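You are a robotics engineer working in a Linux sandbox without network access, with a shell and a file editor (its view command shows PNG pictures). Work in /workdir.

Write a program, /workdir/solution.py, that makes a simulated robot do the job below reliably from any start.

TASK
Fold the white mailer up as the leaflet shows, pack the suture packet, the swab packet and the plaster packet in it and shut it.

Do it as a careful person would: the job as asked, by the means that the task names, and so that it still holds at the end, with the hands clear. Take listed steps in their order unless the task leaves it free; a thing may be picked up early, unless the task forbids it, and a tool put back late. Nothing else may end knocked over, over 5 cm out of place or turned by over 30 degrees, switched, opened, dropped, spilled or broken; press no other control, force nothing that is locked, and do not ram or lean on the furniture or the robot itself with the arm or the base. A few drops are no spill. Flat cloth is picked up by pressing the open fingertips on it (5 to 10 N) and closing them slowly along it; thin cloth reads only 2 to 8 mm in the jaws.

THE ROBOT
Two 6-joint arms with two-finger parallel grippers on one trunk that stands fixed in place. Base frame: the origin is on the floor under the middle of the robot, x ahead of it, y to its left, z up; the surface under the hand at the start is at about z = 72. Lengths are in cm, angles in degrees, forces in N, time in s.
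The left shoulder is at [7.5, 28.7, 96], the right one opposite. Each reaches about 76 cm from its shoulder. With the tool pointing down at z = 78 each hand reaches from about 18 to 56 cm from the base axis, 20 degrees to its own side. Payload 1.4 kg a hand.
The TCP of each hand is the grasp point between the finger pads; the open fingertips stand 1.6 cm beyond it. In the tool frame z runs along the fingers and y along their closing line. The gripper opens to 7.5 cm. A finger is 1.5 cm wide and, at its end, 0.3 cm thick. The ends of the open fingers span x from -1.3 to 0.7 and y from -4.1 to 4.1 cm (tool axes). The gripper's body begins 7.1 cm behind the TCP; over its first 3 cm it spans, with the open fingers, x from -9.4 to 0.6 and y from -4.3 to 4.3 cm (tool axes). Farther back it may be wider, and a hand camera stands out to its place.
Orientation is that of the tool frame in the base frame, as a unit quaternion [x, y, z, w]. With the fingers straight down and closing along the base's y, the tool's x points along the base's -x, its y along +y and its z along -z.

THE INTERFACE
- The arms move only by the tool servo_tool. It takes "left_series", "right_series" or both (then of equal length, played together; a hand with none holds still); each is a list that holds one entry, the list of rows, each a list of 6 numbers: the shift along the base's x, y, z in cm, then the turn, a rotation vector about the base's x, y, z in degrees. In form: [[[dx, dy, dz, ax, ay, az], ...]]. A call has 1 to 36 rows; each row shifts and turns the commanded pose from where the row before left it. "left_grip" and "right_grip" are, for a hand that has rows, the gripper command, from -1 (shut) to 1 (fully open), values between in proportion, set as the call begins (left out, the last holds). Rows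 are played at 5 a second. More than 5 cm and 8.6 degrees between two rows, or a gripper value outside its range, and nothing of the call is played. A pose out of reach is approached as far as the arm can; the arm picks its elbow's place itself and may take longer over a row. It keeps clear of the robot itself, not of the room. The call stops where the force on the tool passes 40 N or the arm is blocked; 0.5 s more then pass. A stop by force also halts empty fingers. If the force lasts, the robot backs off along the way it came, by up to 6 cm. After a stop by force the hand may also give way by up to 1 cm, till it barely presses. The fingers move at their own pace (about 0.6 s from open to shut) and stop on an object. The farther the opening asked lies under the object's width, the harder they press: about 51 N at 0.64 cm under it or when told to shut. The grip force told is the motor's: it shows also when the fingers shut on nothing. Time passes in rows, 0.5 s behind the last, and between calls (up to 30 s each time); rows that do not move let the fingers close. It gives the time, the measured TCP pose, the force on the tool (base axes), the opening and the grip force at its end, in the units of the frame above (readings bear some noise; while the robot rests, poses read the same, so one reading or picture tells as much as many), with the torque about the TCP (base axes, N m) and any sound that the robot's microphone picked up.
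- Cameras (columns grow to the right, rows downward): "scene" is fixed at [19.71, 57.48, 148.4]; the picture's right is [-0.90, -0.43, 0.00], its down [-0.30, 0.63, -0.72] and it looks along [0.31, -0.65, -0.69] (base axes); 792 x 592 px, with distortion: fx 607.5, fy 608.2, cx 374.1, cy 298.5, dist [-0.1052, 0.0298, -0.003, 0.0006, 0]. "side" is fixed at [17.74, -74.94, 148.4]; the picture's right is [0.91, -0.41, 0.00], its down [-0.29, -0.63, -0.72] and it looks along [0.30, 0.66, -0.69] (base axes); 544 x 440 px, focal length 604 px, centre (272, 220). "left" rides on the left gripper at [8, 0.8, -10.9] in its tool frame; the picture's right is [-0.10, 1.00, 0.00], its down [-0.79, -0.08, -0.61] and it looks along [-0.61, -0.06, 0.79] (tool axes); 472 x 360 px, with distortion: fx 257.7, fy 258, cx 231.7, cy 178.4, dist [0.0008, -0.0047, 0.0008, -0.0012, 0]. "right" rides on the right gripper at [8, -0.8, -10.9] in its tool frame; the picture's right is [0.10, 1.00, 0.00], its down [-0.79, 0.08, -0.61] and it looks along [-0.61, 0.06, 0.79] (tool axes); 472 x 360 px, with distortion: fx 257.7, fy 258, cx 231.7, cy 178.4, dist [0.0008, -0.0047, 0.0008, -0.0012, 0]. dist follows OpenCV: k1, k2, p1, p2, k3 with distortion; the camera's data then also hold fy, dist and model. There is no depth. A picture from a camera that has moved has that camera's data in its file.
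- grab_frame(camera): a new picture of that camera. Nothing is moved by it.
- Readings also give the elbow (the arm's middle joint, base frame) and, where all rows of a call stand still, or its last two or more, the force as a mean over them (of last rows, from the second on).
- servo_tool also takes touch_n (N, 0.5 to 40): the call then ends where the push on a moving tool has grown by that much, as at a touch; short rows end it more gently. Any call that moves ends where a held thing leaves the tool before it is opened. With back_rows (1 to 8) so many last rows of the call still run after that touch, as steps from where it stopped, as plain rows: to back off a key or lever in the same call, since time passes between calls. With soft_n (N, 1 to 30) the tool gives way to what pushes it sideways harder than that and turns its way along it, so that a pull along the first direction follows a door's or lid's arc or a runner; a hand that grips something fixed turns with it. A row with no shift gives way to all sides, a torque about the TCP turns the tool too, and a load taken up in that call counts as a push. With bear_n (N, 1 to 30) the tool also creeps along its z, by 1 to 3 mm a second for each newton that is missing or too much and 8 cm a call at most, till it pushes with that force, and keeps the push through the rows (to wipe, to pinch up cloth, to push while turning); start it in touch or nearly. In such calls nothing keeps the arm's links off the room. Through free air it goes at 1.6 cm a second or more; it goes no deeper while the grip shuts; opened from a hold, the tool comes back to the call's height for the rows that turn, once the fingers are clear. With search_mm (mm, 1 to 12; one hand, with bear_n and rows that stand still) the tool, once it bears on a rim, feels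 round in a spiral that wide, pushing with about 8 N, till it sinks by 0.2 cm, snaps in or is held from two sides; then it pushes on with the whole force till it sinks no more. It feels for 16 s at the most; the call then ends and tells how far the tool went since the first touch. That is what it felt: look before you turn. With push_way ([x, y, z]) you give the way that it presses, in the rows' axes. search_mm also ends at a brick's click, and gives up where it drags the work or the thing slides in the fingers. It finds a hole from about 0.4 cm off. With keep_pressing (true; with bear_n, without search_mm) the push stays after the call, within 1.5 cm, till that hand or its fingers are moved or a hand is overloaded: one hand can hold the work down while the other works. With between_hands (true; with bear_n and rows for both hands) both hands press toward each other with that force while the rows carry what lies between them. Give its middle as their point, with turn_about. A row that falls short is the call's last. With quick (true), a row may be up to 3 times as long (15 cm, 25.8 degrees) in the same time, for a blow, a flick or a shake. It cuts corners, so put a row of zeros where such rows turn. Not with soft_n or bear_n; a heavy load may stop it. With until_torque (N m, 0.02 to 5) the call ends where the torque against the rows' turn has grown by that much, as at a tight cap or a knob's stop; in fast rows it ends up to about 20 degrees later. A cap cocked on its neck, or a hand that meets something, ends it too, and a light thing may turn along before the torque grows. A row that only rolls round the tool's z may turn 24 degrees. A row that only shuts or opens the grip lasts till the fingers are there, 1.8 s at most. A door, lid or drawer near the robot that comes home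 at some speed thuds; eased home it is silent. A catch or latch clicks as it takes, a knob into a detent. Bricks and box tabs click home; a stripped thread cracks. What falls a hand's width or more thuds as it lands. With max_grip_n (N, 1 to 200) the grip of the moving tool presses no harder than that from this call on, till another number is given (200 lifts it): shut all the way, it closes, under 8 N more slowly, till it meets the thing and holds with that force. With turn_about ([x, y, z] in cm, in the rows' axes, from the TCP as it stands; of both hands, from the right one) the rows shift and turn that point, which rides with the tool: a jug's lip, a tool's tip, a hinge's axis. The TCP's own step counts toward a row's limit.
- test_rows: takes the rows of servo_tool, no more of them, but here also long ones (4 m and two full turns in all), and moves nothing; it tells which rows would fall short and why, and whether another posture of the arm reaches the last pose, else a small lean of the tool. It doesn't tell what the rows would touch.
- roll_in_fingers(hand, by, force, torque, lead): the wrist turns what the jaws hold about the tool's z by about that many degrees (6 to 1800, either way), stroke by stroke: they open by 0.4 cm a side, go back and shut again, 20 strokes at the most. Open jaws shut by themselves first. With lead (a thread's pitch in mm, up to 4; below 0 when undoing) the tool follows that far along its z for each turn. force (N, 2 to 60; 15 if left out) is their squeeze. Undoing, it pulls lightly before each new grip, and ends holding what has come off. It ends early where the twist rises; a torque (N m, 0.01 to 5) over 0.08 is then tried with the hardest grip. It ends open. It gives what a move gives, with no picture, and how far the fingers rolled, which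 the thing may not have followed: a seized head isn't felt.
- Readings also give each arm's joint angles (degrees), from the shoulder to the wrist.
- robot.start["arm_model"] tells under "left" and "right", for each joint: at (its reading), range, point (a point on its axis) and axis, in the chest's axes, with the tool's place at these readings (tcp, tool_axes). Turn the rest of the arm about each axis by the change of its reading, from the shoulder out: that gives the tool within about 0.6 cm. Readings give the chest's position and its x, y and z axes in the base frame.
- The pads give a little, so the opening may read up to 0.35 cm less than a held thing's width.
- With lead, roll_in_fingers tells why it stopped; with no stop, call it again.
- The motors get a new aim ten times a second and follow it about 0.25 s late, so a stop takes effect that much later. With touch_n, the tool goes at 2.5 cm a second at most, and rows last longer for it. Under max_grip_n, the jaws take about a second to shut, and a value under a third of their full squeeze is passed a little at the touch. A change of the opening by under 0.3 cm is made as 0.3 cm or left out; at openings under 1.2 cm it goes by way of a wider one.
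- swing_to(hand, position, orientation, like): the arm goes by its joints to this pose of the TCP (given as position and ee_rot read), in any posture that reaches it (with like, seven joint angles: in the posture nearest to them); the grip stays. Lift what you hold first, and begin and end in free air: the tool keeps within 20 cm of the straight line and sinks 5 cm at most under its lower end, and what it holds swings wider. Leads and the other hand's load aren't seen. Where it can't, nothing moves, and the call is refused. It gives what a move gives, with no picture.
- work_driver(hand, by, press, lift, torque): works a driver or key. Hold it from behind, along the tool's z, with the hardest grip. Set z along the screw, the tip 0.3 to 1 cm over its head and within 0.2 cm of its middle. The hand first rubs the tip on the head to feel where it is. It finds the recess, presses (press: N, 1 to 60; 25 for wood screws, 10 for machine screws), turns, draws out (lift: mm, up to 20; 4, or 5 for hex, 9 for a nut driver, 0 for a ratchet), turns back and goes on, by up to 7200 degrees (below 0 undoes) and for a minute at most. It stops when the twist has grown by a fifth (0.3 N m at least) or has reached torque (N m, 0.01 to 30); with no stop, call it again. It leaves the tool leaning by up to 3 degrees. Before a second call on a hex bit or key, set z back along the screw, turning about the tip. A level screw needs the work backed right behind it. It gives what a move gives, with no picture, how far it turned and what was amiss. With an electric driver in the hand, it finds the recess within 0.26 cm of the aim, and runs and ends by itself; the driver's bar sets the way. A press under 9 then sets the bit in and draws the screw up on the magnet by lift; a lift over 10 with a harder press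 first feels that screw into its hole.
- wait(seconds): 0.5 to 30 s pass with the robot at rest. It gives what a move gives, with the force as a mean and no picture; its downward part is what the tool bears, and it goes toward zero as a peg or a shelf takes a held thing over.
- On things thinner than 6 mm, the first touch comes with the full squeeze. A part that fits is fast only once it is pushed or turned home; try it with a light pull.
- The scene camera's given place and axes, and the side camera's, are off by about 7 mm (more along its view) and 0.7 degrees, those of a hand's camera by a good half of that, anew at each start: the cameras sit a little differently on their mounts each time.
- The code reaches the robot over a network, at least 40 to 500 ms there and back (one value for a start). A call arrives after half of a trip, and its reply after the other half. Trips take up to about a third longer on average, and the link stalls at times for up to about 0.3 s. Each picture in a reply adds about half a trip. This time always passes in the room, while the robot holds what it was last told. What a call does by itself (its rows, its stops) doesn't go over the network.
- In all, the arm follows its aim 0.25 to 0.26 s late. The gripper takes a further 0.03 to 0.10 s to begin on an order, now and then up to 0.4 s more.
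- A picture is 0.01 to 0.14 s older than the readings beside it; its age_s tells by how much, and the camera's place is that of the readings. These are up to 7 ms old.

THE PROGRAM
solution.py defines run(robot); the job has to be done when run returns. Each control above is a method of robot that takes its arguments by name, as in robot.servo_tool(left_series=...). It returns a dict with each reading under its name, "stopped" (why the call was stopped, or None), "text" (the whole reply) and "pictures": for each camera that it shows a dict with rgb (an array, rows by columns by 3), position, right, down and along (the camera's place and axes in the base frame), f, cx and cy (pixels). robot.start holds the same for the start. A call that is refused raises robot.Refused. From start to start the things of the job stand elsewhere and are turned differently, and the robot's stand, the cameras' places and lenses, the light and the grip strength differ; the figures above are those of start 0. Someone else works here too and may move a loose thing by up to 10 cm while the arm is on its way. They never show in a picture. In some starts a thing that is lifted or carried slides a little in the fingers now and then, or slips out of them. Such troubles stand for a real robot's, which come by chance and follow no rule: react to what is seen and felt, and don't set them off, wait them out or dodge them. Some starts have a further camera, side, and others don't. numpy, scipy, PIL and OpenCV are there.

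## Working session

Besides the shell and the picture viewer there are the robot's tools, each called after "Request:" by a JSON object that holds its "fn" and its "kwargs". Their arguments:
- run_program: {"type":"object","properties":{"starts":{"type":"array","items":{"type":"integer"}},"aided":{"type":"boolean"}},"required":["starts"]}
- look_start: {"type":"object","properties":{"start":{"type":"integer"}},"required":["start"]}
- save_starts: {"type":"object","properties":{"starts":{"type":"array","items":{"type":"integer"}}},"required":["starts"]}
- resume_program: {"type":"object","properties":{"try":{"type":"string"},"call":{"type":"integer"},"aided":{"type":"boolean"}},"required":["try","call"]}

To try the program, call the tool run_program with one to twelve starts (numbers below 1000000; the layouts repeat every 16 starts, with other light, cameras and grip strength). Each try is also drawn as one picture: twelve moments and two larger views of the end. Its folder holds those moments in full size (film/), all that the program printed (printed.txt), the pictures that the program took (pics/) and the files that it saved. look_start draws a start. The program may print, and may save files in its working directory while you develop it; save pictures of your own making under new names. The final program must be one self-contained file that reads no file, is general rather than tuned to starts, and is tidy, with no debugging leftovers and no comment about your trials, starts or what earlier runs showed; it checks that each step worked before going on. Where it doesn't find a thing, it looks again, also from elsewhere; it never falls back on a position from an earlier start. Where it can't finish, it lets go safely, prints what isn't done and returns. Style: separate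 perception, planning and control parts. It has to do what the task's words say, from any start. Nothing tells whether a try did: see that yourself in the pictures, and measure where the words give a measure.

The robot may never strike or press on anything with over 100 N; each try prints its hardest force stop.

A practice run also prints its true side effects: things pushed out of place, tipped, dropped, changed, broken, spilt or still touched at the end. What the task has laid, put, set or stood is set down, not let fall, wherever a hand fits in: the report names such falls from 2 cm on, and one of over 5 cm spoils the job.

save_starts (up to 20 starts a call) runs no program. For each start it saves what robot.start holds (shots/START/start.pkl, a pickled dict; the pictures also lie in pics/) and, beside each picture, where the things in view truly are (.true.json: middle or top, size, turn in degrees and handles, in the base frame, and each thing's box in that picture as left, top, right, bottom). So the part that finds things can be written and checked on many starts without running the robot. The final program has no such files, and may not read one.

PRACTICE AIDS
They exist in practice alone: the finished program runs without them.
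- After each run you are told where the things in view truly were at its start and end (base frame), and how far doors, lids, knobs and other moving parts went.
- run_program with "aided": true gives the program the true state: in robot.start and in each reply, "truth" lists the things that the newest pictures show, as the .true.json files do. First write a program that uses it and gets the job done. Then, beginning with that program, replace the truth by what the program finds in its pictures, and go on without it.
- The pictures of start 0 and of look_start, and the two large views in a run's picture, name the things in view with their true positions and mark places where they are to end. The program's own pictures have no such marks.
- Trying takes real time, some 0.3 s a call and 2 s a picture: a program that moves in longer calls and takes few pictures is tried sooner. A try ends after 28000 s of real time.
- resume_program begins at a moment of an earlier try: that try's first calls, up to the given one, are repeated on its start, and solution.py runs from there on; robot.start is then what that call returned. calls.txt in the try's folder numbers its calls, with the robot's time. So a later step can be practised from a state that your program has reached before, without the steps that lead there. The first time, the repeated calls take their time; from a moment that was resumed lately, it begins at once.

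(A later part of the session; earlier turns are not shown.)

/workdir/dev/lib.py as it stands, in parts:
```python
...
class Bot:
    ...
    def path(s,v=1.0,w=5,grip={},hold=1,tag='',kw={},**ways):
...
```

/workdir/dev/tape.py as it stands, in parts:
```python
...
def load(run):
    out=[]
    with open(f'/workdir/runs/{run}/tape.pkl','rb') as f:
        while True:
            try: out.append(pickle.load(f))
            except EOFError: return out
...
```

```bash
cd /workdir && cat src/30_see.py build.py dev/e1.py dev/hooks.py dev/lg.sh dev/tape.py dev/load.py
```

```text
# ======================================================================================
# Perception: cameras, and the mailer's edges in their pictures
# ======================================================================================

class View:
    """A picture and its camera. A hand's view also keeps the arm's readings."""

    def __init__(self, picture):
        self.rgb = np.asarray(picture["rgb"])
        self.lens = np.array([[picture["f"], 0, picture["cx"]],
                              [0, picture.get("fy", picture["f"]), picture["cy"]], [0, 0, 1]])
        self.distortion = np.array(picture.get("dist", np.zeros(5)), float)
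        self.position = self.read_position = np.array(picture["position"], float)
        self.axes = self.read_axes = unit([picture["right"], picture["down"], picture["along"]])
        self.read_pose = self.joints = self.moving = None
        self.grey = cv2.GaussianBlur(self.rgb.astype(np.float32).mean(2), (0, 0), 0.6)
        self.blocked = cv2.dilate(np.uint8(cv2.GaussianBlur(self.grey, (0, 0), 2.5) < 70), np.ones((7, 7)))

    def project(self, points):
        local = (points - self.position) @ self.axes.T
        x, y = np.moveaxis(local[..., :2] / np.maximum(local[..., 2:], 0.5), -1, 0)
        k1, k2, p1, p2, _ = self.distortion
        r2 = np.minimum(x * x + y * y, 2)
        scale = 1 + k1 * r2 + k2 * r2 * r2
        bent = np.stack([x * scale + 2 * p1 * x * y + p2 * (r2 + 2 * x * x),
                         y * scale + 2 * p2 * x * y + p1 * (r2 + 2 * y * y)], -1)
        return bent * np.diag(self.lens)[:2] + self.lens[:2, 2]

    def rays(self, pixels):
        flat = cv2.undistortPoints(np.array(pixels, float).reshape(-1, 1, 2), self.lens, self.distortion)[:, 0]
        return np.c_[flat, np.ones(len(flat))] @ self.axes

    def onto_level(self, pixels, z):
        rays = self.rays(pixels)
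        return self.position + rays * (z - self.position[2]) / rays[:, 2:]

    def shows(self, pixels, margin=3):
        return ((pixels >= margin) & (pixels < np.array(self.grey.shape[::-1]) - 1 - margin)).all(-1)

    def move(self, change):
        self.position, self.axes = self.position + change[:3], self.axes @ rotation(change[3:]).T


def sampled(image, pixels, order=1):
    return map_coordinates(image, [pixels[..., 1], pixels[..., 0]], order=order, mode="nearest")


def edge_samples():
    """Points along all outlines of the flat blank: their panel, place and outward direction."""
    names, points, outward = [], [], []
    for name, panel in PANELS.items():
        for a, b in zip(panel.outline, np.roll(panel.outline, -1, 0)):
            length = np.linalg.norm(b - a)
            for share in (steps(0.3, length - 0.3, 0.45) / length if length > 0.9 else []):
                u, v = a + share * (b - a)
                on_notch, on_tab = u < -11.6 and abs(v) < 1.3, abs(v) > 22.4 and 1.7 < abs(u) < 4
                if not on_notch and not on_tab:
                    names.append(name)
                    points.append((u, v, CARD / 2))
                    outward.append(((b - a)[1] / length, (a - b)[0] / length, 0))
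    return np.array([list(PANELS).index(name) for name in names]), np.array(points), np.array(outward)


EDGE_PANEL, EDGE_POINT, EDGE_OUTWARD = edge_samples()


def carried_by(crease, name):
    return name == crease or name != "floor" and carried_by(crease, PANELS[name].parent)


CARRIED = np.array([[carried_by(crease, name) for crease in CREASES] for name in PANELS])


def first_hits(frames, eye, targets):
    """For rays from the eye through the targets: the first panel met (-1: none), and at what share of the way."""
    nearest, met = np.full(len(targets), np.inf), np.full(len(targets), -1)
    for index, (name, (turn, shift)) in enumerate(frames.items()):
        start, rays = (eye - shift) @ turn, (targets - eye) @ turn
        share = ((CARD if start[2] > CARD / 2 else 0) - start[2]) / np.where(rays[:, 2] == 0, 1e-9, rays[:, 2])
        spots, outline = start[:2] + share[:, None] * rays[:, :2], PANELS[name].outline
        inward = unit(np.roll(outline, -1, 0) - outline) @ [[0, 1], [-1, 0]]
        hit = (share > 0) & (share < nearest) & (spots @ inward.T > (outline * inward).sum(1) - 0.02).all(1)
        nearest[hit], met[hit] = share[hit], index
    return met, nearest


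class Outline:
    """The edges of the mailer that a view should show."""

    def __init__(self, view, mailer):
        frames = mailer.panel_frames()
        turns, shifts = (np.array(items) for items in zip(*frames.values()))
        turn, normal = turns[EDGE_PANEL], turns[EDGE_PANEL, :, 2]
        points = np.einsum("nij,nj->ni", turn, EDGE_POINT) + shifts[EDGE_PANEL]
        outward = np.einsum("nij,nj->ni", turn, EDGE_OUTWARD)
        facing = (unit(view.position - points) * normal).sum(1)
        points = points + np.sign(facing)[:, None] * normal * CARD / 2
        pixels = view.project(points)
        own, _ = first_hits(frames, view.position, points - 0.1 * outward)
        clear = (own == EDGE_PANEL) & (np.abs(facing) > 0.15) & view.shows(pixels)
        clear &= (points - view.position) @ view.axes[2] > 2
        self.on_table = np.ones(len(points), bool)
        for beyond in (0.25, 0.6):
            behind, _ = first_hits(frames, view.position, points + beyond * outward)
            clear &= (behind < 0) | (np.abs((turns[behind, :, 2] * normal).sum(1)) < cosd(30))
            self.on_table &= behind < 0
        along = view.project(points + 0.05 * np.cross(normal, outward)) - pixels
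        across = along[clear] @ [[0, 1], [-1, 0]]
        across *= ((view.project(points + 0.05 * outward) - pixels)[clear] * across).sum(1, keepdims=True)
        self.view, self.panel, self.on_table = view, EDGE_PANEL[clear], self.on_table[clear]
        self.points, self.pixels, self.across = points[clear], pixels[clear], unit(across + 1e-12)

    def contrast(self, offsets):
        """How much each point's surroundings look like its edge, at these offsets across it."""
        spots = self.pixels[:, None] + offsets[None, :, None] * self.across[:, None]
        inner, outer = (sampled(self.view.grey, spots + way * self.across[:, None]) for way in (-0.75, 0.75))
        drop = np.where(self.on_table[:, None], inner - outer, np.abs(inner - outer))
        return drop * (sampled(self.view.blocked, spots, 0) == 0) * (np.maximum(inner, outer) > 100)

    def match(self, span):
        """The offset of the likeliest edge within the span (px) from each point, and whether there is one."""
        offsets = np.arange(-span, span + 0.01, 0.25)
        contrast = self.contrast(offsets)
        best = (contrast * np.exp(-0.5 * (offsets / span) ** 2)).argmax(1)
        return offsets[best], contrast[np.arange(len(best)), best] > np.where(self.on_table, 12, 7)

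    def gradients(self, mailer):
        """How the points move across their edges (px) with the mailer's place, its folds and the camera."""
        by_point = np.stack([((self.view.project(self.points + 0.01 * axis) - self.pixels) * self.across).sum(1)
                             for axis in np.eye(3)], 1) / 0.01

        def by_turn(pivot):
            return np.radians(np.cross(self.points - pivot, by_point))

        frames, by_folds = mailer.panel_frames(), []
        for name in CREASES:
            (turn, shift), panel = frames[name], PANELS[name]
            by_folds.append(by_turn(turn @ [*panel.crease, CARD / 2] + shift) @ turn @ [*panel.axis, 0])
        return (np.c_[by_point[:, :2], by_turn(mailer.origin)[:, 2], np.transpose(by_folds) * CARRIED[self.panel]],
                -np.c_[by_point, by_turn(self.view.position)])


@dataclass
class Fit:
    mailer: Mailer
    support: np.ndarray     # for each panel, how many points of its edges were found
    expected: np.ndarray    # ... and how many should have been in sight
    covariance: np.ndarray  # of the place, the folds and each view's camera

    @property
    def share(self):
        return self.support.sum() / max(self.expected.sum(), 1)


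def fit_edges(views, mailer, spans, place=(0, 0), folds=0, camera=(0, 0)):
    """Moves the mailer and the views' cameras, within these spreads, till the edges match the pictures."""
    spread = np.r_[place[0], place[0], place[1], np.broadcast_to(folds, len(CREASES)),
                   np.tile(np.repeat(camera, 3), len(views))] + 1e-4
    own, change = 3 + len(CREASES), np.zeros(len(spread))
    for span in spans:
        rows, misses, support, expected = [], [], np.zeros(len(PANELS)), np.zeros(len(PANELS))
        for index, view in enumerate(views):
            outline = Outline(view, mailer)
            offsets, found = outline.match(span)
            row = np.zeros((len(offsets), len(spread)))
            row[:, :own], row[:, own + 6 * index:own + 6 * index + 6] = outline.gradients(mailer)
            rows.append(row[found])
            misses.append(offsets[found])
            np.add.at(support, outline.panel, found & (np.abs(offsets) < 1.3))
            np.add.at(expected, outline.panel, sampled(view.blocked, outline.pixels, 0) == 0)
        rows, misses, step = np.vstack(rows), np.concatenate(misses), np.zeros(len(spread))
        for scale in np.array([1, 0.5, 0.3, 0.2, 0.2]) * span:
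            weights = 1 / (1 + ((misses - rows @ step) / scale) ** 2) / max(1, scale) ** 2
            covariance = np.linalg.inv(rows.T * weights @ rows + np.diag(spread ** -2))
            step = covariance @ (rows.T @ (weights * misses) - change / spread ** 2)
        change += step
        mailer = Mailer(mailer.x + step[0], mailer.y + step[1], mailer.yaw + step[2],
                        {name: mailer.folds[name] + more for name, more in zip(CREASES, step[3:])})
        for view, move in zip(views, step[own:].reshape(-1, 6)):
            view.move(move)
    return Fit(mailer, support, expected, covariance)


def aim_roughly(view, mailer, reach=8):
    """Turns a view's camera, by up to `reach` about each axis, to where the mailer's outline fits best."""
    outline = Outline(view, mailer)
    pixels, across = outline.pixels[outline.on_table], outline.across[outline.on_table]
    smooth = cv2.GaussianBlur(view.grey, (0, 0), 3)
    slope = np.dstack(np.gradient(smooth)[::-1]) * (cv2.dilate(view.blocked, np.ones((9, 9))) == 0)[..., None]
    slope /= np.linalg.norm(slope, axis=2, keepdims=True) + 1.5
    rays = (outline.points[outline.on_table] - view.position) @ view.axes.T
    turns = np.array(np.meshgrid(steps(-reach, reach, 0.8), steps(-reach, reach, 0.8), steps(-reach, reach, 2)))
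    turns = turns.reshape(3, -1).T
    turned = np.einsum("ni,kij->knj", rays, Rotation.from_rotvec(turns, degrees=True).as_matrix())
    spots = np.rint(turned[..., :2] / turned[..., 2:] * view.lens[0, 0] + view.lens[:2, 2]).astype(int)
    inside = view.shows(spots)
    spots[~inside] = 0
    score = (-(slope[spots[..., 1], spots[..., 0]] * across).sum(2) * inside).sum(1)
    view.move(np.r_[0, 0, 0, turns[score.argmax()] @ view.axes])


def calibrate_arm(arm, views, blank):
    """Fits an arm's errors to its camera's views of the flat blank; tells how many views agree."""
    for rough in (True, False):
        sightings = []
        for view in views:
            view.position, view.axes = arm.true_camera(view)
            if rough:
                aim_roughly(view, blank)
            fit = fit_edges([view], blank, (16, 12, 8, 5, 3, 3) if rough else (8, 5, 3, 3), camera=(1.5, 4))
            if fit.share > 0.6 and fit.support.sum() > 50:
                sightings.append((view, view.position, view.axes, fit.covariance[-6:, -6:]))
        misfits = arm.calibrate(sightings)
    return np.count_nonzero(misfits < 3)


"""python3 build.py [experiment.py]: solution.py from src/ (with the dev hooks and an experiment if given)."""
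import glob,sys
s=''.join(open(f).read().rstrip('\n')+'\n\n\n' for f in sorted(glob.glob('/workdir/src/[0-9]*.py'))).rstrip('\n')+'\n'
if len(sys.argv)>1: s+=open('/workdir/dev/hooks.py').read()+'\n'+open(sys.argv[1]).read()
open('/workdir/solution.py','w').write(s)
def run(robot):
    spy,job=dev_job(robot); crew=job.crew
    def locate(side=None):
        if side:
            at=job.place(side)
            for p,t in(((0,21,15),posture(90,15)),((-4,20,16),posture(135,10))): crew.swing(at(p,t),openings={side:OPEN}); crew.look(side)
        job.mailer=spy.true_mailer()
    PIN=(0,15.5),posture(90,38)
    try:
        locate(); crew.swing(parked(1),parked(-1))
        for side in(1,-1): spy.say('cal',job.calibrate(side),crew.hands[side].arm.errors)
        job.pin(1,(0,0),posture(180),force=10); job.drag(1,np.array([37,0,0.])); job.unpin(1); locate(1)
        for k in range(5):
            now=job.mailer.folds['front wall']
            if now>70: break
            crew.swing(job.place(1)((-8,8,14),posture(90,25))); job.pinch_fold(1,(-5.4,5.5),90,-1,6.3,now,48,(0,20)); locate()
        locate(1); job.pin(-1,(0,18.5),posture(90,38)); locate()
        for k in range(4):
            now=job.mailer.folds['back wall']
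            if now>8: break
            crew.swing(job.place(1)((8,13,14),posture(90,30))); job.pinch_fold(1,(5.4,10.8),90,1,6.0,now,42); locate()
        locate(1); job.back_wall(1); locate(1); job.unpin(-1); crew.swing(parked(-1))
        job.slide(1,np.array([42,0,0.])); locate(1); job.pin(-1,*PIN); locate()
        job.front_ear(1); locate(); job.back_ear(1); locate(1)
        job.unpin(-1); job.pin(1,*PIN); locate(-1)
        crew.swing(job.place(-1)((-6,17,13),posture(90,40,20)),openings={-1:0}); job.front_ear(-1); locate(); job.back_ear(-1); locate(-1)
        job.unpin(1); crew.swing(parked(-1)); locate(1)
        for k in range(3):
            now=job.mailer.folds['left inner wall']+job.mailer.folds['left wall top']
            if now>15: break
            crew.swing(job.place(1)((-2,19,14),posture(180,15))); job.pinch_fold(1,(-2,16.3),180,1,6.2,now,34,(12,28),most_inset=.6,bite=12); locate()
        locate(1); job.pin(-1,(0,5),posture(90,20),opening=3,force=15); locate(); job.side_wall(1); locate(1)
    except Trouble as e: print('TROUBLE',e)

# ---------------------------------------------------------------- development hooks
import sys; sys.path.insert(0,'/workdir/dev')
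from tape import Tape
import inspect
np.set_printoptions(precision=1,suppress=True,linewidth=200)
def short(n): return n.replace('white mailer ','').replace('right ','R').replace('left ','L').replace(' wall','').replace('wall ','').replace('front ear','fe').replace('back ear','be').replace('lid wing','wing').replace(' flap','').replace('outer','out').replace('inner','in')
_rtj=Hand.command_for
def _spy_rtj(self,q,at=TIP,push=np.zeros(3)): self.at=at; return _rtj(self,q,at,push)
Hand.command_for=_spy_rtj
class Spy(Tape):
    def __init__(s,robot):
        super().__init__(robot); s.log=open('log.txt','w'); s.truth={}; s.shown={}; s.job=None; s.note(s.start)
    def note(s,r):
        for t in r.get('truth') or []: s.truth[t['name']]=t
    def true_mailer(s):
        m=s.truth['white mailer']; f=dict(s.job.mailer.folds) if s.job.mailer else dict.fromkeys(CREASES,0.)
        f.update({n:s.truth['white mailer '+n]['now'] for n in CREASES if 'white mailer '+n in s.truth})
        return Mailer(*m['centre'][:2],wrapped(m['yaw']+90),f)
    def say(s,*a): print(*a,file=s.log,flush=True)
    def __getattr__(s,name):
        inner=Tape.__getattr__(s,name)
        def call(**a):
            r=inner(**a); s.note(r); who=[f.function for f in inspect.stack(0)[1:7] if f.function not in('play','take','<listcomp>','run')][:2]; txt=''
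            if 'white mailer' in s.truth:
                m=s.true_mailer(); ch={n:v for n,v in m.folds.items() if abs(v-s.shown.get(n,0))>2}; s.shown.update(ch); tilt=s.truth['white mailer']['tilt']
                txt=f"box {m.x:.1f} {m.y:.1f} {m.yaw:.0f}{' T%d'%tilt if tilt>1 else ''} | "+' '.join(f'{short(n)}={v:.0f}' for n,v in ch.items())
                for side,h in s.job.crew.hands.items():
                    if h.name+'_series' in a:
                        h.read(r); tcp,turn=h.arm.true_pose(h.planned,0); P=Place(m,side)
                        at=getattr(h,'at',TIP); at=at if abs(at[1])<.01 else np.array([at[0],np.sign(at[1])*h.opening/2,at[2]])
                        txt+=f" | {h.name[0]} {P.local(h.point(at))} F{np.round(P.axes.T@-h.force).astype(int)} op{h.opening:.1f}"+(f" g{h.squeeze:.0f}" if h.squeeze>1 and h.opening>.05 else '')
            s.say(f"{s.n} t{r.get('t',0):.0f} {'<'.join(who)}",txt,*[f'{k}:{v}' for k,v in r.items() if v and ('sound' in k or k=='stopped' or 'reach' in k)]); return r
        return call
def dev_job(robot):
    spy=Spy(robot); job=spy.job=Job(spy); return spy,job
#!/bin/bash
# lg.sh first [last] : log of the newest run
d=${RUN:-$(ls -td /workdir/runs/*/ | head -1)}
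awk -v a=${1:-0} -v b=${2:-9999} '($1>=a && $1<=b) || $1 !~ /^[0-9]/' $d/log.txt | grep -v "look<\|swing<locate\|swing<calib\|^cal " | sed 's/follow<//; s/ \+/ /g; s/\[ /[/g; s/ \]/]/g; s/| |/|/' | cut -c1-260
"""Records every call; on a resumed try, replays the recorded replies first (dev/resume.txt: '<run dir> <call>')."""
from scipy.spatial.transform import Rotation as Rot
import pickle, cv2, numpy as np, os, sys
def pack(r):
    r=dict(r); r['pictures']={c:dict(p,rgb=cv2.imencode('.png',np.ascontiguousarray(p['rgb']))[1]) for c,p in r.get('pictures',{}).items()}; return r
def unpack(r):
    r=dict(r); r['pictures']={c:dict(p,rgb=cv2.imdecode(p['rgb'],1)) for c,p in r['pictures'].items()}; return r
def load(run):
    out=[]
    with open(f'/workdir/runs/{run}/tape.pkl','rb') as f:
        while True:
            try: out.append(pickle.load(f))
            except EOFError: return out
class Quiet:
    def write(s,t): pass
    def flush(s): pass
class Tape:
    def __init__(s,robot):
        s.robot=robot; s.Refused=robot.Refused; s.old=[]; s.n=0; s.f=open('tape.pkl','wb'); s.out=sys.stdout
        if robot.start.get('t',1)>0:
            run,n=open('/workdir/dev/resume.txt').read().split(); s.old=load(run)[:int(n)+1]; s.start=unpack(s.old[0][2]); sys.stdout=Quiet()
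        else: s.start=robot.start
        pickle.dump(('start',{},pack(s.start)),s.f); s.warned=False; s.sum={}
    def __getattr__(s,name):
        def call(**a):
            s.n+=1
            if s.n<len(s.old):
                n0,a0,r=s.old[s.n]
                same=n0==name and a0.keys()==a.keys() and all(np.shape(a0[k])==np.shape(a[k]) and (np.allclose(a0[k],a[k],atol=.02) if not isinstance(a[k],str) else a0[k]==a[k]) for k in a)
                if not same and not s.warned: s.out.write(f'TAPE DIFFERS at call {s.n}\n'); s.warned=True
                if n0!=name: raise RuntimeError(f'tape has {n0} at call {s.n}, not {name}')
                for i,b in enumerate((a0,a)):
                    for k in b:
                        if k.endswith('series'):
                            p,R=s.sum.get((k,i),(0,Rot.identity()))
                            for row in np.array(b[k][0]): p=p+row[:3]; R=Rot.from_rotvec(row[3:],degrees=True)*R
                            s.sum[k,i]=p,R
                if r.get('stopped'): s.sum={k:v for k,v in s.sum.items() if k[0] not in a}
                if s.n==len(s.old)-1: sys.stdout=s.out
                pickle.dump((n0,a0,r),s.f); return unpack(r)
            for k in a:
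                if (k,0) in s.sum and (k,1) in s.sum:
                    (p0,R0),(p1,R1)=s.sum.pop((k,0)),s.sum.pop((k,1)); row=np.array(a[k][0][0])
                    a[k][0][0]=np.r_[row[:3]+p1-p0,(Rot.from_rotvec(row[3:],degrees=True)*R1*R0.inv()).as_rotvec(degrees=True)].tolist()
            r=getattr(s.robot,name)(**a); pickle.dump((name,a,pack(r)),s.f); s.f.flush(); return r
        return call
"""exec the src parts into one namespace for offline tests"""
import glob,sys
sys.path.insert(0,'/workdir/dev')
for _f in sorted(glob.glob('/workdir/src/[0-9]*.py')): exec(compile(open(_f).read(),_f,'exec'),globals())
np.set_printoptions(precision=2,suppress=True,linewidth=200)
def overlay(view,mailer,span=3,k=2):
    im=cv2.resize(view.rgb[:,:,::-1],None,fx=k,fy=k,interpolation=cv2.INTER_CUBIC); o=Outline(view,mailer); off,f=o.match(span)
    for p,a,b in zip(o.pixels,off,f): cv2.circle(im,tuple(np.int32(((p+.5)*k-.5)*16)),20,(0,200,0) if b and abs(a)<1.3 else (0,0,255),-1,16,4)
    return im
```

```bash
cd /workdir && cat dev/sim.py tmp/t1.py tmp/t2.py dev/geo.py; ls tmp runs
```

```text
"""Own MuJoCo stand-in of robot + mailer, for designing moves. Sim(start, mailer) acts as `robot`."""
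import mujoco, pickle, copy
from load import *
import geo
from scipy.spatial.transform import Rotation as Rot
ST=pickle.load(open('/workdir/shots/10/start.pkl','rb'))
def f(v): return ' '.join(f'{x:.5f}' for x in np.ravel(v))
def short(n): return n.replace('white mailer ','').replace('right ','R').replace('left ','L').replace(' wall','').replace('wall ','').replace('front ear','fe').replace('back ear','be').replace('lid wing','wing').replace(' flap','').replace('outer','out').replace('inner','in')
def clen(n): return {'front':18.2,'back':18.2,'lid':16.7,'tuck':15.8,'fe':5.5,'be':5.5,'out':10.8,'top':10.3,'in':10.3,'wing':9.5}[short(n).lstrip('LR')]
PACK={'suture':(9.5,4.8),'swab':(7,5.4),'plaster':(8.5,4.2)}
class Sim:
    class Refused(Exception): pass
    def __init__(s,mailer,q0=None,packets={},mu=1.3,lag=.5):
        s.arm={h:Arm(ST,g) for h,g in(('left',1),('right',-1))}; A='';B='';ACT='';EQ=''; s.verts={}
        def mesh(name,v,extra):
            nonlocal A
            A+=f'<mesh name="{name}" vertex="{f(v/100)}"/>'; s.verts[name]=v
            return f'<geom name="{name}" type="mesh" mesh="{name}" {extra}/>'
        for h,a in s.arm.items():
            P=geo.arm_parts(geo.KIN[h],h,a.home,0); on={1:['upper'],2:['fore','elbow'],3:['j4','l4','j5'],4:[],5:['plate','motor','crank','bar','cam']}
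            ex=f'contype="2" conaffinity="0" priority="1" mass="0.001" condim="3" friction="{mu}"'
            for i in range(6):
                B+=f'<body name="{h}{i}" gravcomp="1"><inertial pos="{f(a.points[i]/100)}" mass=".05" diaginertia=".001 .001 .001"/><joint name="{h}{i}" pos="{f(a.points[i]/100)}" axis="{f(a.axes[i])}" armature="{STIFFNESS[i]*.002}" damping="{STIFFNESS[i]*.08}" frictionloss="{STIFFNESS[i]*np.radians(FRICTION_LAG[i])*lag}" solreffriction=".004 1" solimpfriction=".99 .999 .001"/>'
                for k in on.get(i,[]): B+=mesh(f'{h[0]}.{k}',P[k],ex)
                ACT+=f'<position name="{h}{i}" joint="{h}{i}" kp="{STIFFNESS[i]}"/>'
            for sg,n in((1,'fa'),(-1,'fb')):
                B+=f'<body name="{h}{n}" gravcomp="1"><inertial pos="{f(a.tcp/100)}" mass=".03" diaginertia="1e-5 1e-5 1e-5"/><joint name="{h}{n}" type="slide" axis="{f(sg*a.tool[:,1])}" range="0 .0375" armature=".3" damping="20"/>'+''.join(mesh(f'{h[0]}.{n}{j}',P[f'{n}{j}'],ex) for j in range(4))+'</body>'
            B+='</body>'*6; ACT+=f'<position name="{h}g" joint="{h}fa" kp="16000" kv="100" forcerange="-100 100"/>'; EQ+=f'<joint joint1="{h}fa" joint2="{h}fb" solref=".004 1" solimp=".99 .999 .001"/>'
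        def panel(n):
            p=PANELS[n]; o=p.outline
            x=f'<body name="{short(n)}">'+('<freejoint name="box"/>' if n=='floor' else f'<joint name="{short(n)}" pos="{f([p.crease[0]/100,p.crease[1]/100,.0015])}" axis="{f([*p.axis,0])}" range="-30 154" armature="2e-5" damping="{clen(n)*3e-4}" stiffness=".5"/>')
            ex='contype="1" conaffinity="3" density="150" friction=".45" condim="3"'
            if short(n) in('Lin','Rin'): o=o-[0,.08]*np.sign(o)*(np.abs(o)>20)
            if len(o)==4 and 'inner' not in n:
                lo,hi=o.min(0),o.max(0); s.verts[short(n)]=np.array([[*a,z] for a in o for z in(0,.3)])
                x+=f'<geom name="{short(n)}" type="box" pos="{f([*(lo+hi)/200,.0015])}" size="{f([*(hi-lo)/200,.0015])}" {ex}/>'
            else: x+=mesh(short(n),np.array([[*a,z] for a in o for z in(0,.3)]),ex)
            return x+''.join(panel(c) for c in CREASES if PANELS[c].parent==n)+'</body>'
        B+=panel('floor')
        for n,(x,y,yaw) in packets.items():
            L,W=PACK[n]; s.verts[n]=geo.boxv([-L/2,L/2],[-W/2,W/2],[-.8,.8]); B+=f'<body name="{n}" pos="{x/100} {y/100} .728" euler="0 0 {yaw}"><freejoint/><geom name="{n}" type="box" size="{L/200} {W/200} .008" mass=".015" contype="1" conaffinity="3" friction=".5"/></body>'
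        s.m=m=mujoco.MjModel.from_xml_string(f'<mujoco><option timestep=".002" integrator="implicitfast" cone="elliptic" impratio="20"/><default><geom solref=".004 1" solimp=".97 .999 .0005"/></default><asset>{A}</asset><worldbody><geom name="table" type="plane" pos="0 0 .72" size="2 2 .1" contype="1" conaffinity="3" friction=".45"/>{B}</worldbody><actuator>{ACT}</actuator><equality>{EQ}</equality></mujoco>')
        s.d=d=mujoco.MjData(m); adr=lambda n:m.joint(n).qposadr[0]
        s.ja={h:[adr(f'{h}{i}') for i in range(6)] for h in s.arm}; s.ca=np.array([adr(short(n)) for n in CREASES]); s.cj=np.array([m.joint(short(n)).id for n in CREASES]); s.ba=adr('box')
        s.My=np.array([clen(n)*.007 for n in CREASES]); s.rest=np.array([mailer.folds[n] for n in CREASES],float); s.top=np.where(s.rest>0,np.minimum(s.rest/.55+10,154),10.); s.locked=set()
        d.qpos[s.ca]=np.radians(s.rest); d.qpos[s.ba:s.ba+7]=[*mailer.origin/100,cosd(mailer.yaw/2),0,0,sind(mailer.yaw/2)]
        s.q={};s.cmd={};s.g={};s.gt={}
        for h,g in(('left',1),('right',-1)):
            w=parked(g); a=s.arm[h]; s.q[h]=a.solve(w.point-w.turn@TIP,w.turn,np.array(ST[h+'_joint angles'])[JOINTS]); s.cmd[h]=a.pose(s.q[h]); s.g[h]=s.gt[h]=7.5
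            d.qpos[s.ja[h]]=np.radians(s.q[h]-a.home); d.qpos[adr(h+'fa')]=d.qpos[adr(h+'fb')]=.0375
        s.n=0; s.film=[]; s.touch={}; s.guard=[]; s.tick(); s.start=dict(ST,**s.reply())
    def mailer(s):
        p=s.d.qpos[s.ba:s.ba+7]; R=Rot.from_quat(p[[4,5,6,3]]).as_matrix(); s.tilt=np.degrees(np.arccos(min(1,R[2,2])))
        return Mailer(p[0]*100,p[1]*100,np.degrees(np.arctan2(R[1,0],R[0,0])),dict(zip(CREASES,np.degrees(s.d.qpos[s.ca]))))
    def tick(s):
        m,d=s.m,s.d; th=np.degrees(d.qpos[s.ca]); s.rest+=.55*np.maximum(th-s.top,0); s.top=np.maximum(s.top,th)
        s.rest+=np.maximum(th-s.rest-10,0)*.02*.008*(th>s.top-8)
        k=s.My/np.radians(np.maximum(.45*s.top+5.5,10)); rest=s.rest.copy()
        for side in(1,-1):
            i=[CREASES.index(part(side,n)) for n in('outer wall','wall top','inner wall')]
            if side not in s.locked and abs(th[i[0]]-90)<7 and abs(th[i].sum()-270)<6: s.locked.add(side); s.sound='click'
            if side in s.locked: k[i]=3; rest[i]=90
        m.jnt_stiffness[s.cj]=k; m.qpos_spring[s.ca]=np.radians(rest)
        for h,a in s.arm.items():
            i=m.actuator(h+'0').id; d.ctrl[i:i+6]=np.radians(s.q[h]-a.home); s.g[h]+=np.clip(s.gt[h]-s.g[h],-.2,.2); d.ctrl[i+6]=s.g[h]/200-(.003 if s.g[h]<.01 else 0)
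        mujoco.mj_step(m,d,10)
    def note(s):
        m,d=s.m,s.d; F=np.zeros(6); tot={}
        for i,c in enumerate(d.contact):
            a,b=sorted(m.geom(g).name for g in c.geom); 
            if '.' in b: a,b=b,a
            if '.' in a or s.all and 'table' not in(a,b):
                mujoco.mj_contactForce(m,d,i,F); tot[a+'>'+b]=tot.get(a+'>'+b,0)+np.linalg.norm(F[:3])
        for k,v in tot.items():
            if v>.05: s.touch[k]=max(s.touch.get(k,0),v)
        s.film.append((s.n,d.qpos.copy()))
        if s.watch and len(s.film)%s.every==0:
            M=s.mailer(); t=' '.join(f'{k}:{v:.1f}' for k,v in tot.items() if v>.05 and k[0] in s.who)
            if t: print('    ',s.n,f'{M.x:.1f} {M.yaw:.1f} T{s.tilt:.0f}',' '.join(f'{short(n)}={v:.0f}' for n,v in M.folds.items() if short(n) in s.watch),t)
    watch=(); every=2; who='l'
    all=False; check=True; avoid=()
    def reply(s,**more):
        r=dict(stopped=None,t=s.d.time,pictures={},**more)
        if getattr(s,'sound',None): r['sound']=s.sound; s.sound=None
        for h,a in s.arm.items():
            q=np.degrees(s.d.qpos[s.ja[h]])+a.home; p,R=a.pose(q)
            r.update({h+'_position':p,h+'_ee_rot':Rot.from_matrix(R).as_quat(),h+'_joint angles':np.insert(q,2,0),h+'_opening':round(s.d.joint(h+'fa').qpos[0]*200,2),h+'_wrist_force':np.zeros(3),h+'_grasp_force':max(0,-s.d.actuator(h+'g').force[0]/2)})
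        return r
    def servo_tool(s,max_grip_n=None,**a):
        s.n+=1; s.touch={}; s.guard=[]; H=[h for h in s.arm if h+'_series' in a]; n=len(a[H[0]+'_series'][0]); worst=[(9,),(9,),(9,)]; more={}
        for h in H:
            if h+'_grip' in a: s.gt[h]=(a[h+'_grip']+1)*3.75
            if max_grip_n: s.m.actuator(h+'g').forcerange=np.array([-2,2])*min(max_grip_n,51)
        for i in range(n):
            q0=dict(s.q); q1=dict(s.q)
            for h in H:
                r=np.array(a[h+'_series'][0][i]); s.cmd[h]=s.cmd[h][0]+r[:3],rotation(r[3:])@s.cmd[h][1]
                q=s.arm[h].solve(*s.cmd[h],s.q[h])
                if q is None: more['out of reach']=1
                else: q1[h]=q
            for t in np.arange(1,11)/10: s.q={h:q0[h]+t*(q1[h]-q0[h]) for h in q0}; s.tick()
            s.note()
            if s.check and (i%3==0 or i==n-1):
                A={h:geo.arm_parts(geo.KIN[h],h,s.q[h],s.g[h]) for h in s.q}
                worst[0]=min(worst[0],geo.nearest(A['left'],A['right'],3),key=lambda x:x[0])
                for h in H: worst[1]=min(worst[1],geo.nearest({k:v for k,v in A[h].items() if k!='upper'},{'beam':geo.BEAM},3),key=lambda x:x[0])
                if s.avoid:
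                    B={n:s.verts[n]@s.d.xmat[s.m.geom(n).bodyid[0]].reshape(3,3).T+s.d.xpos[s.m.geom(n).bodyid[0]]*100 for n in s.avoid}
                    for h in H: worst[2]=min(worst[2],geo.nearest({k:v for k,v in A[h].items() if k!='upper'},B,3),key=lambda x:x[0])
        s.guard=[f'GUARD {w[0]:.1f} {w[1]} {w[2]}' for w in worst if w[0]<2.5]
        for _ in range(25): s.tick()
        s.note(); return s.reply(**more)
    def wait(s,seconds):
        s.n+=1; s.touch={}; s.guard=[]
        for _ in range(int(seconds*50)): s.tick()
        s.note(); return s.reply()
    def picture(s,qpos,eye,at=(0,0,6),f=620,W=400,H=310):
        m=s.m; d=mujoco.MjData(m); d.qpos[:]=qpos; mujoco.mj_kinematics(m,d); parts=[]; c=np.r_[qpos[s.ba:s.ba+2]*100,72]
        for n,v in s.verts.items():
            if n[2:] in('upper','elbow','fore'): continue
            b=m.geom(n).bodyid[0]; col=(200,140,110) if n[:2]=='l.' else (110,180,110) if n[:2]=='r.' else (170,220,255) if n[1:] in('fe','be','wing') else (255,230,200) if n[1:] in('in','top') else (60,60,230) if n in PACK else (250,250,250)
            parts.append((v@d.xmat[b].reshape(3,3).T+d.xpos[b]*100,col))
        return geo.draw(geo.vcam(c+eye,c+at,f,W,H),parts)
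    def strip(s,first=0,last=10**9,k=8,eye=(-42,8,34),cols=4,**kw):
        fr=[x for x in s.film if first<=x[0]<=last]; ims=[]
        for i in np.linspace(0,len(fr)-1,k).astype(int):
            im=s.picture(fr[i][1],np.array(eye),**kw); cv2.putText(im,str(fr[i][0]),(4,16),0,.5,(0,0,255),1); ims.append(im)
        cv2.imwrite('/workdir/tmp/m.png',np.vstack([np.hstack(ims[i:i+cols]) for i in range(0,k,cols)]))
def folds(**k): return {n:k.get(short(n),k.get(short(n).lstrip('LR').replace('in','inn') if short(n)[1:]=='in' else short(n).lstrip('LR'),0.)) for n in CREASES}
def make(mailer,verbose=True,noise=0,seed=0,lag=.5,**kw):
    "a Job on a fresh sim, located by the truth"
    import load
    load.SAG[:]=0; load.FLEX[:]=0; load.BACKLASH[:]=0
    sim=Sim(mailer,lag=1,**kw); job=Job(sim); rng=np.random.default_rng(seed); last={}
    def locate(*a,**k):
        m=sim.mailer(); e=rng.normal(size=3)*noise*[.5,.5,2]; job.mailer=Mailer(m.x+e[0],m.y+e[1],m.yaw+e[2],{n:v+rng.normal()*noise*8 for n,v in m.folds.items()})
    for hand in job.crew.hands.values(): hand.arm.errors[12:15]=rng.normal(size=3)*noise; hand.arm.errors[3:6]=rng.normal(size=3)*noise
    job.locate=locate; locate(); take=job.crew.take
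    def logged(r):
        m=sim.mailer(); ch={n:v for n,v in m.folds.items() if abs(v-last.get(n,mailer.folds[n]))>2}; last.update(ch)
        if verbose and (ch or sim.touch or sim.guard): print(f"{sim.n} t{r['t']:.0f} box {m.x:.1f} {m.y:.1f} {m.yaw:.1f}{' TILT%.0f'%sim.tilt if sim.tilt>2 else ''} |",' '.join(f'{short(n)}={v:.0f}' for n,v in ch.items()),'|',' '.join(f'{k}:{v:.1f}' for k,v in sim.touch.items()),*sim.guard,r.get('sound',''))
        return take(r)
    job.crew.take=logged
    return sim,job
import sys; sys.path.insert(0,'/workdir/dev')
from sim import *
sim,job=make(Mailer(41,0,0,folds(front=87,back=87,fe=82,be=83,lid=10)),mu=.8)
try:
    job.locate(); m=job.mailer; job.crew.swing(job.place(1)((-2,19,14),posture(180,15))); job.pinch_fold(1,(-2,16.3),180,1,6.2,m.folds['left inner wall']+8,34,(12,28),most_inset=1.2)
    job.locate(); n=sim.n; sim.all=True; job.pin(-1,(0,5),posture(90,20),opening=3,force=15); job.side_wall(1)
except Trouble as e: print(e)
import sys; sys.path.insert(0,'/workdir/dev')
from sim import *
def panels(m,names):
    F=m.panel_frames(); return {short(n):np.array([[*a,z] for a in PANELS[n].outline for z in(0,.3)])@F[n][0].T+F[n][1] for n in PANELS if short(n) in names}
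def clear(m,w,op,names=('lid','tuck','Lwing','Rwing','back','front','Lfe','Lbe')):
    h=SIDE_NAME[w.side]; a=Arm(ST,w.side); p=parked(w.side); q=a.solve(p.point-p.turn@TIP,p.turn,np.array(ST[h+'_joint angles'])[JOINTS]); q=a.solve(w.point-w.turn@w.at,w.turn,q)
    if q is None: return 'NOIK'
    A={k:v for k,v in geo.arm_parts(geo.KIN[h],h,q,op).items() if k!='upper'}; P=panels(m,names); P['beam']=geo.BEAM; out=[]
    for n,v in P.items():
        d=geo.nearest(A,{n:v},3)
        if d[0]<2.5: out.append(f'{d[1]}>{n}:{d[0]:.1f}')
    return ' '.join(out)
if __name__=='__main__':
  m=Mailer(41,0,0,folds(front=88,back=88,fe=84,be=84,lid=4)); at=Place(m,1)
  for u in(-2,-3.5):
    for p,r in((12,0),(20,0),(25,0),(25,25),(30,25),(30,32),(38,32)):
        t=posture(180,p,r); print('PL',u,p,r,clear(m,at((u,15.7,.3),t,at=fingertip(t,1,6.5)),6.5))
  for u in(-1,-2):
   for p in(25,32):
    for v,z,r,op in((11,11,-40,0),(9.7,11,-35,7),(4,7,-12,7),(5,3.2,0,5),(8.5,2.4,0,1)):
        t=posture(180,p,r); print('SW',u,p,v,z,clear(m,at((u,v,z),t,at=fingertip(t,1,op)),op,('lid','tuck','Lwing','back','front')))
from kin import *
import cv2
from scipy.spatial import ConvexHull
def boxv(x,y,z): return np.array([[a,b,c] for a in x for b in y for c in z],float)
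def cyl(a,b,r,n=12):
    a=np.array(a,float);b=np.array(b,float);d=unit(b-a);u=unit(np.cross(d,[.3,.5,.8]));v=np.cross(d,u)
    ring=np.array([r*(u*np.cos(t)+v*np.sin(t)) for t in np.arange(n)*2*np.pi/n]); return np.vstack([a+ring,b+ring])
def finger(sg,op):
    lev=[(1.6,-.85,.25,.24),(0,-2.2,.3,.6),(-2.7,-4.5,.45,1.5),(-5.2,-9.2,.6,2.35),(-7.1,-9.4,.6,2.35)]
    out=[]
    for a,b in zip(lev[:-1],lev[1:]):
        out.append(np.vstack([boxv(l[1:3],[sg*op/2,sg*(op/2+l[3])],[l[0]]) for l in (a,b)]))
    return out
def hand_parts(side,op):
    cy=.8 if side=='left' else -.8
    P={}
    for sg,n in((1,'fa'),(-1,'fb')):
        for i,v in enumerate(finger(sg,op)): P[f'{n}{i}']=v
    P['plate']=boxv([-9.4,.6],[-4.3,4.3],[-7.1,-8.6])
    P['motor']=cyl([-4.4,0,-8.6],[-4.4,0,-19.2],2.9)
    P['crank']=boxv([-9.2,-7],[-1.8,1.8],[-8.6,-12.3])
    P['bar']=boxv([-2,8.5],[cy-.6,cy+.6],[-11.5,-12.7])
    a=np.array([-.61,0,.79]);d=np.array([-.79,0,-.61])
    P['cam']=np.array([[8,cy,-10.9]+a*i+d*j+np.array([0,k,0]) for i in(0,-2.4) for j in(-1.3,1.3) for k in(-1.3,1.3)])
    return P
def arm_parts(kin,side,q,op):
    p,R,P,A=kin.chain(q); out={k:v@R.T+p for k,v in hand_parts(side,op).items()}
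    y=A[3]; zt=np.cross(A[4],y); zt*=np.sign(zt@R[:,2]); x=np.cross(y,zt); x*=np.sign(x@(P[4]-P[3]))
    j5=P[3]+7.4*zt
    out['j5']=cyl(j5+x*3.2,j5+x*9.2,2.9)
    out['l4']=np.array([P[3]+x*i+y*j+zt*k for i,k in((0,-2),(7.5,1),(7.5,5),(0,2.5)) for j in(-3,3)])
    out['j4']=cyl(P[3]-3.3*y,P[3]+3.3*y,3.0)
    f=unit(P[3]-P[2]); n=np.cross(f,y); n*=np.sign(n[2]+1e-6) 
    ff=unit(24.5*f-6*n); nn=unit(6*f+24.5*n)
    out['fore']=cyl(P[2]+6*nn,P[3],3.0); out['elbow']=np.vstack([cyl(P[2]-4.5*y,P[2]+4.5*y,3.5),cyl(P[2]+6*nn+2*ff-4.5*y,P[2]+6*nn+2*ff+4.5*y,3)])
    out['upper']=cyl(P[1],P[2],3.0)
    return out
BEAM=boxv([-7,16],[-43,43],[79.5,87])
def draw(pic,parts,im=None,wire=False,M=None,c=None):
    "parts: list of (verts,colour)"
    im=pic['rgb'][:,:,::-1].copy() if im is None else im
    c0=np.array(pic['position']) if c is None else c
    if wire:
        for v,col in parts:
            if ((v-c0)@np.array(pic['along'])).min()<1: continue
            cv2.polylines(im,[cv2.convexHull(np.int32(project(pic,v,M,c)*16))],True,col,1,16,4)
        return im
    H,W=im.shape[:2]; Z=np.zeros((H,W),np.float32); pic=dict(pic,dist=np.zeros(5))
    for v,col in parts:
        d=(v-c0)@np.array(pic['along'])
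        if d.min()<1: continue
        px=project(pic,v); h=ConvexHull(v,qhull_options='QJ')
        for t,eq in zip(h.simplices,h.equations):
            if eq[:3]@c0+eq[3]<0: continue
            a=px[t]; x0,y0=np.maximum(np.floor(a.min(0)).astype(int),0); x1,y1=np.minimum(np.ceil(a.max(0)).astype(int)+1,[W,H])
            A=np.c_[a,np.ones(3)]
            if x1<=x0 or y1<=y0 or abs(np.linalg.det(A))<.5: continue
            m=np.zeros((y1-y0,x1-x0),np.uint8); cv2.fillConvexPoly(m,np.int32((a-[x0,y0])*16),1,8,4)
            k=np.linalg.solve(A,1/d[t]); z=np.clip(k[0]*np.arange(x0,x1)[None]+k[1]*np.arange(y0,y1)[:,None]+k[2],(1/d[t]).min(),(1/d[t]).max())
            m=(m>0)&(z>Z[y0:y1,x0:x1]); Z[y0:y1,x0:x1][m]=z[m]
            im[y0:y1,x0:x1][m]=np.array(col)*(.62+.38*eq[:3]@unit([-.35,.45,.82]))
    return im
def vcam(pos,at,f=700,W=520,H=400):
    a=unit(np.array(at,float)-pos); r=unit(np.cross(a,[0,0,1])); return dict(position=np.array(pos,float),along=a,right=r,down=np.cross(a,r),f=f,cx=W/2,cy=H/2,rgb=np.full((H,W,3),90,np.uint8))
from scipy.optimize import nnls
def dist(a,b):
    c=a.mean(0); W=1e3
    A=np.zeros((5,len(a)+len(b))); A[:3,:len(a)]=(a-c).T; A[:3,len(a):]=-(b-c).T; A[3,:len(a)]=W; A[4,len(a):]=W
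    x,_=nnls(A,np.array([0,0,0,W,W]),maxiter=500); return np.linalg.norm(A[:3]@x)
def nearest(PA,PB,cut=8):
    best=(cut,None,None)
    sa={k:(v.mean(0),np.linalg.norm(v-v.mean(0),axis=1).max()) for k,v in PA.items()}
    sb={k:(v.mean(0),np.linalg.norm(v-v.mean(0),axis=1).max()) for k,v in PB.items()}
    pairs=sorted((np.linalg.norm(sa[i][0]-sb[j][0])-sa[i][1]-sb[j][1],i,j) for i in PA for j in PB)
    for lb,i,j in pairs:
        if lb>=best[0]: break
        d=dist(PA[i],PB[j])
        if d<best[0]: best=(d,i,j)
    return best
# ---- mailer: flat polygons (u,v), parent, hinge point, hinge axis
def rect(u0,u1,v0,v1): return [(u0,v0),(u1,v0),(u1,v1),(u0,v1)]
PAN={'base':(None,None,None,rect(-5.4,5.4,-9.32,9.32)),
 'front':('base',(-5.4,0),(0,1),rect(-11.7,-5.4,-9.1,9.1)),
 'back':('base',(5.4,0),(0,-1),rect(5.4,11.72,-9.1,9.1)),
 'lid':('back',(11.72,0),(0,-1),rect(11.72,22.2,-8.35,8.35)),
 'tuck':('lid',(22.2,0),(0,-1),[(22.2,-7.9),(25.9,-7.85),(27.3,-7.25),(27.9,-5.85),(27.9,5.85),(27.3,7.25),(25.9,7.85),(22.2,7.9)])}
for S_,g in(('L',1),('R',-1)):
    m=lambda pts:[(u,g*v) for u,v in pts]
    PAN[S_+'fe']=('front',(0,g*9.0),(g,0),m([(-5.85,9),(-5.85,13.7),(-6.2,14.1),(-9.95,14.1),(-11.38,11.65),(-11.45,9)]))
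    PAN[S_+'be']=('back',(0,g*9.0),(g,0),m([(5.85,9),(5.85,13.7),(6.2,14.1),(9.95,14.1),(11.33,11.65),(11.4,9)]))
    PAN[S_+'out']=('base',(0,g*9.32),(g,0),m(rect(-5.52,5.52,9.32,15.64)))
    PAN[S_+'top']=(S_+'out',(0,g*15.64),(g,0),m(rect(-5.15,5.15,15.64,16.3)))
    PAN[S_+'in']=(S_+'top',(0,g*16.3),(g,0),m([(-5.15,16.3),(5.15,16.3),(4.85,22.5),(-4.85,22.5)]))
    PAN[S_+'wing']=('lid',(0,g*8.25),(g,0),m([(11.9,8.25),(12.6,10.3),(14.2,12.25),(16.4,13.73),(19.6,13.73),(21.45,8.25)]))
def frames(ang):
    F={}
    for n,(par,pt,ax,poly) in PAN.items():
        if par is None: F[n]=(np.eye(3),np.zeros(3)); continue
        R=rod(np.array([*ax,0.]),np.radians(ang.get(n,ang.get(n[1:],0) if n[0] in 'LR' else 0))); c=np.array([*pt,.15]); Rp,tp=F[par]
        F[n]=(Rp@R,Rp@(c-R@c)+tp)
    return F
def panels(ang,frame=(np.zeros(3),0)):
    F=frames(ang); out={}
    for n,(_,_,_,poly) in PAN.items():
        v=np.array([[u,w,z] for u,w in poly for z in(0,.3)]); out[n]=(v@F[n][0].T+F[n][1])@Rz(frame[1]).T+frame[0]
    return out
import pickle
_st=pickle.load(open('/workdir/shots/10/start.pkl','rb')); KIN={h:Kin(_st,h) for h in('left','right')}
def solve(h,tip,R,q0=None):
    best=None
    for q in ([q0] if q0 is not None else [])+[[25,20,100,30,90,0],[0,20,110,10,40,-60],[40,20,110,10,130,60]]:
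        r=KIN[h].ik(np.asarray(tip)-1.6*R[:,2],R,q)
        if best is None or r[1]<best[1]: best=r
        if r[1]<.02: break
    return best
def check(frame,ang,hands,view=None,quiet=False):
    "hands: {side:(tip in box frame,R in box frame,opening)}"
    B=panels(ang,frame); A={}; txt=''
    for h,(t,R,op) in hands.items():
        q,e=solve(h,frame[0]+Rz(frame[1])@np.array(t,float),Rz(frame[1])@R); A[h]=arm_parts(KIN[h],h,q,op)
        body={k:v for k,v in A[h].items() if k!='upper'}
        bm=nearest(body,{'b':BEAM}); low=min((v[:,2].min()-72,k) for k,v in body.items() if k[:2] not in('fa','fb'))
        hit=[(n,nearest(body,{n:v},1.0)) for n,v in B.items()]
        txt+=f"{h[0]}: q={np.round(q).astype(int)} {'IKFAIL%.1f'%e if e>.05 else ''} beam {bm[0]:.1f}{bm[1] or ''} low {low[0]:.1f}{low[1]} "+' '.join(f"{n}:{d[1]}={d[0]:.1f}" for n,d in hit if d[1])+' | '
    if len(A)==2: d=nearest(A['left'],A['right']); txt+=f"arms {d[0]:.1f} {d[1]} {d[2]}"
    if not quiet: print(txt)
    if view is not None:
        cols={'left':(200,140,110),'right':(110,180,110)}
        parts=[(v,(250,250,250) if n[1:] not in('fe','be','wing') else (170,220,255)) for n,v in B.items()]+[(v,cols[h]) for h in A for k,v in A[h].items() if k not in('upper','elbow')]
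        return draw(vcam(frame[0]+view,frame[0]+[0,0,8]),parts)
runs:
002_start4
003_start10
004_start10
005_start10
006_start10
007_start10
008_start10
009_start10
010_start3
011_start10
012_start10
013_start10
014_start10
015_start10
016_start10
017_start10
018_start10
019_start10
019_start26
019_start3
019_start9
020_start0
020_start26
020_start42
020_start7
020_start8
021_start3
022_start3
023_start3
024_start3
025_start3
026_start3
027_start3
028_start3
029_start3
030_start3
031_start3

tmp:
caldata.pkl
calposes.pkl
guard_in.pkl
k1.py
leaf.png
m.png
m0.png
m1.png
m2.png
m3.png
s1.py
t1.py
t2.py
```

```bash
cd /workdir && cat > dev/hist.py <<'E'
import sys; sys.path.insert(0,'/workdir/dev')
import tape
T=tape.load(sys.argv[1]); names=sys.argv[2:]
for n in names:
    out=[];last=None
    for i,(name,a,r) in enumerate(T):
        for t in r.get('truth') or []:
            if t['name']=='white mailer '+n.replace('_',' ') and 't' in r and (last is None or abs(t['now']-last)>.4): last=t['now']; out.append(f"{i}@{r['t']:.0f}:{last:.1f}")
    print(n,' '.join(out))
E
python3 dev/hist.py 030_start3 front_wall back_wall left_front_ear lid
```

```text
front_wall 2@6:-0.0 46@119:58.2 47@120:25.7 55@141:30.6 56@143:45.9 57@145:59.5 58@146:76.8 59@148:92.4 60@150:108.6 61@151:125.1 62@152:133.2 63@154:135.6 67@167:113.4 68@168:83.9 69@170:80.4 96@253:79.0 117@319:77.9 118@321:72.0 126@376:71.5 140@408:78.5 141@410:73.3 146@443:72.5
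back_wall 2@6:-0.0 82@203:0.5 83@207:42.7 84@208:10.0 93@231:20.0 94@238:90.7 97@259:134.9 103@276:81.5 104@279:78.1 105@282:77.5 106@285:77.1 107@288:74.6 123@354:69.5 146@443:68.0
left_front_ear 1@4:-0.0 63@154:-2.4 67@167:-1.2 117@319:104.3 118@321:143.5 119@332:144.4 120@338:86.1 125@371:80.9
lid 2@6:-0.0 93@231:1.0 94@238:10.7 95@242:25.2 97@259:17.8 103@276:12.1 104@279:11.7 107@288:11.1
```

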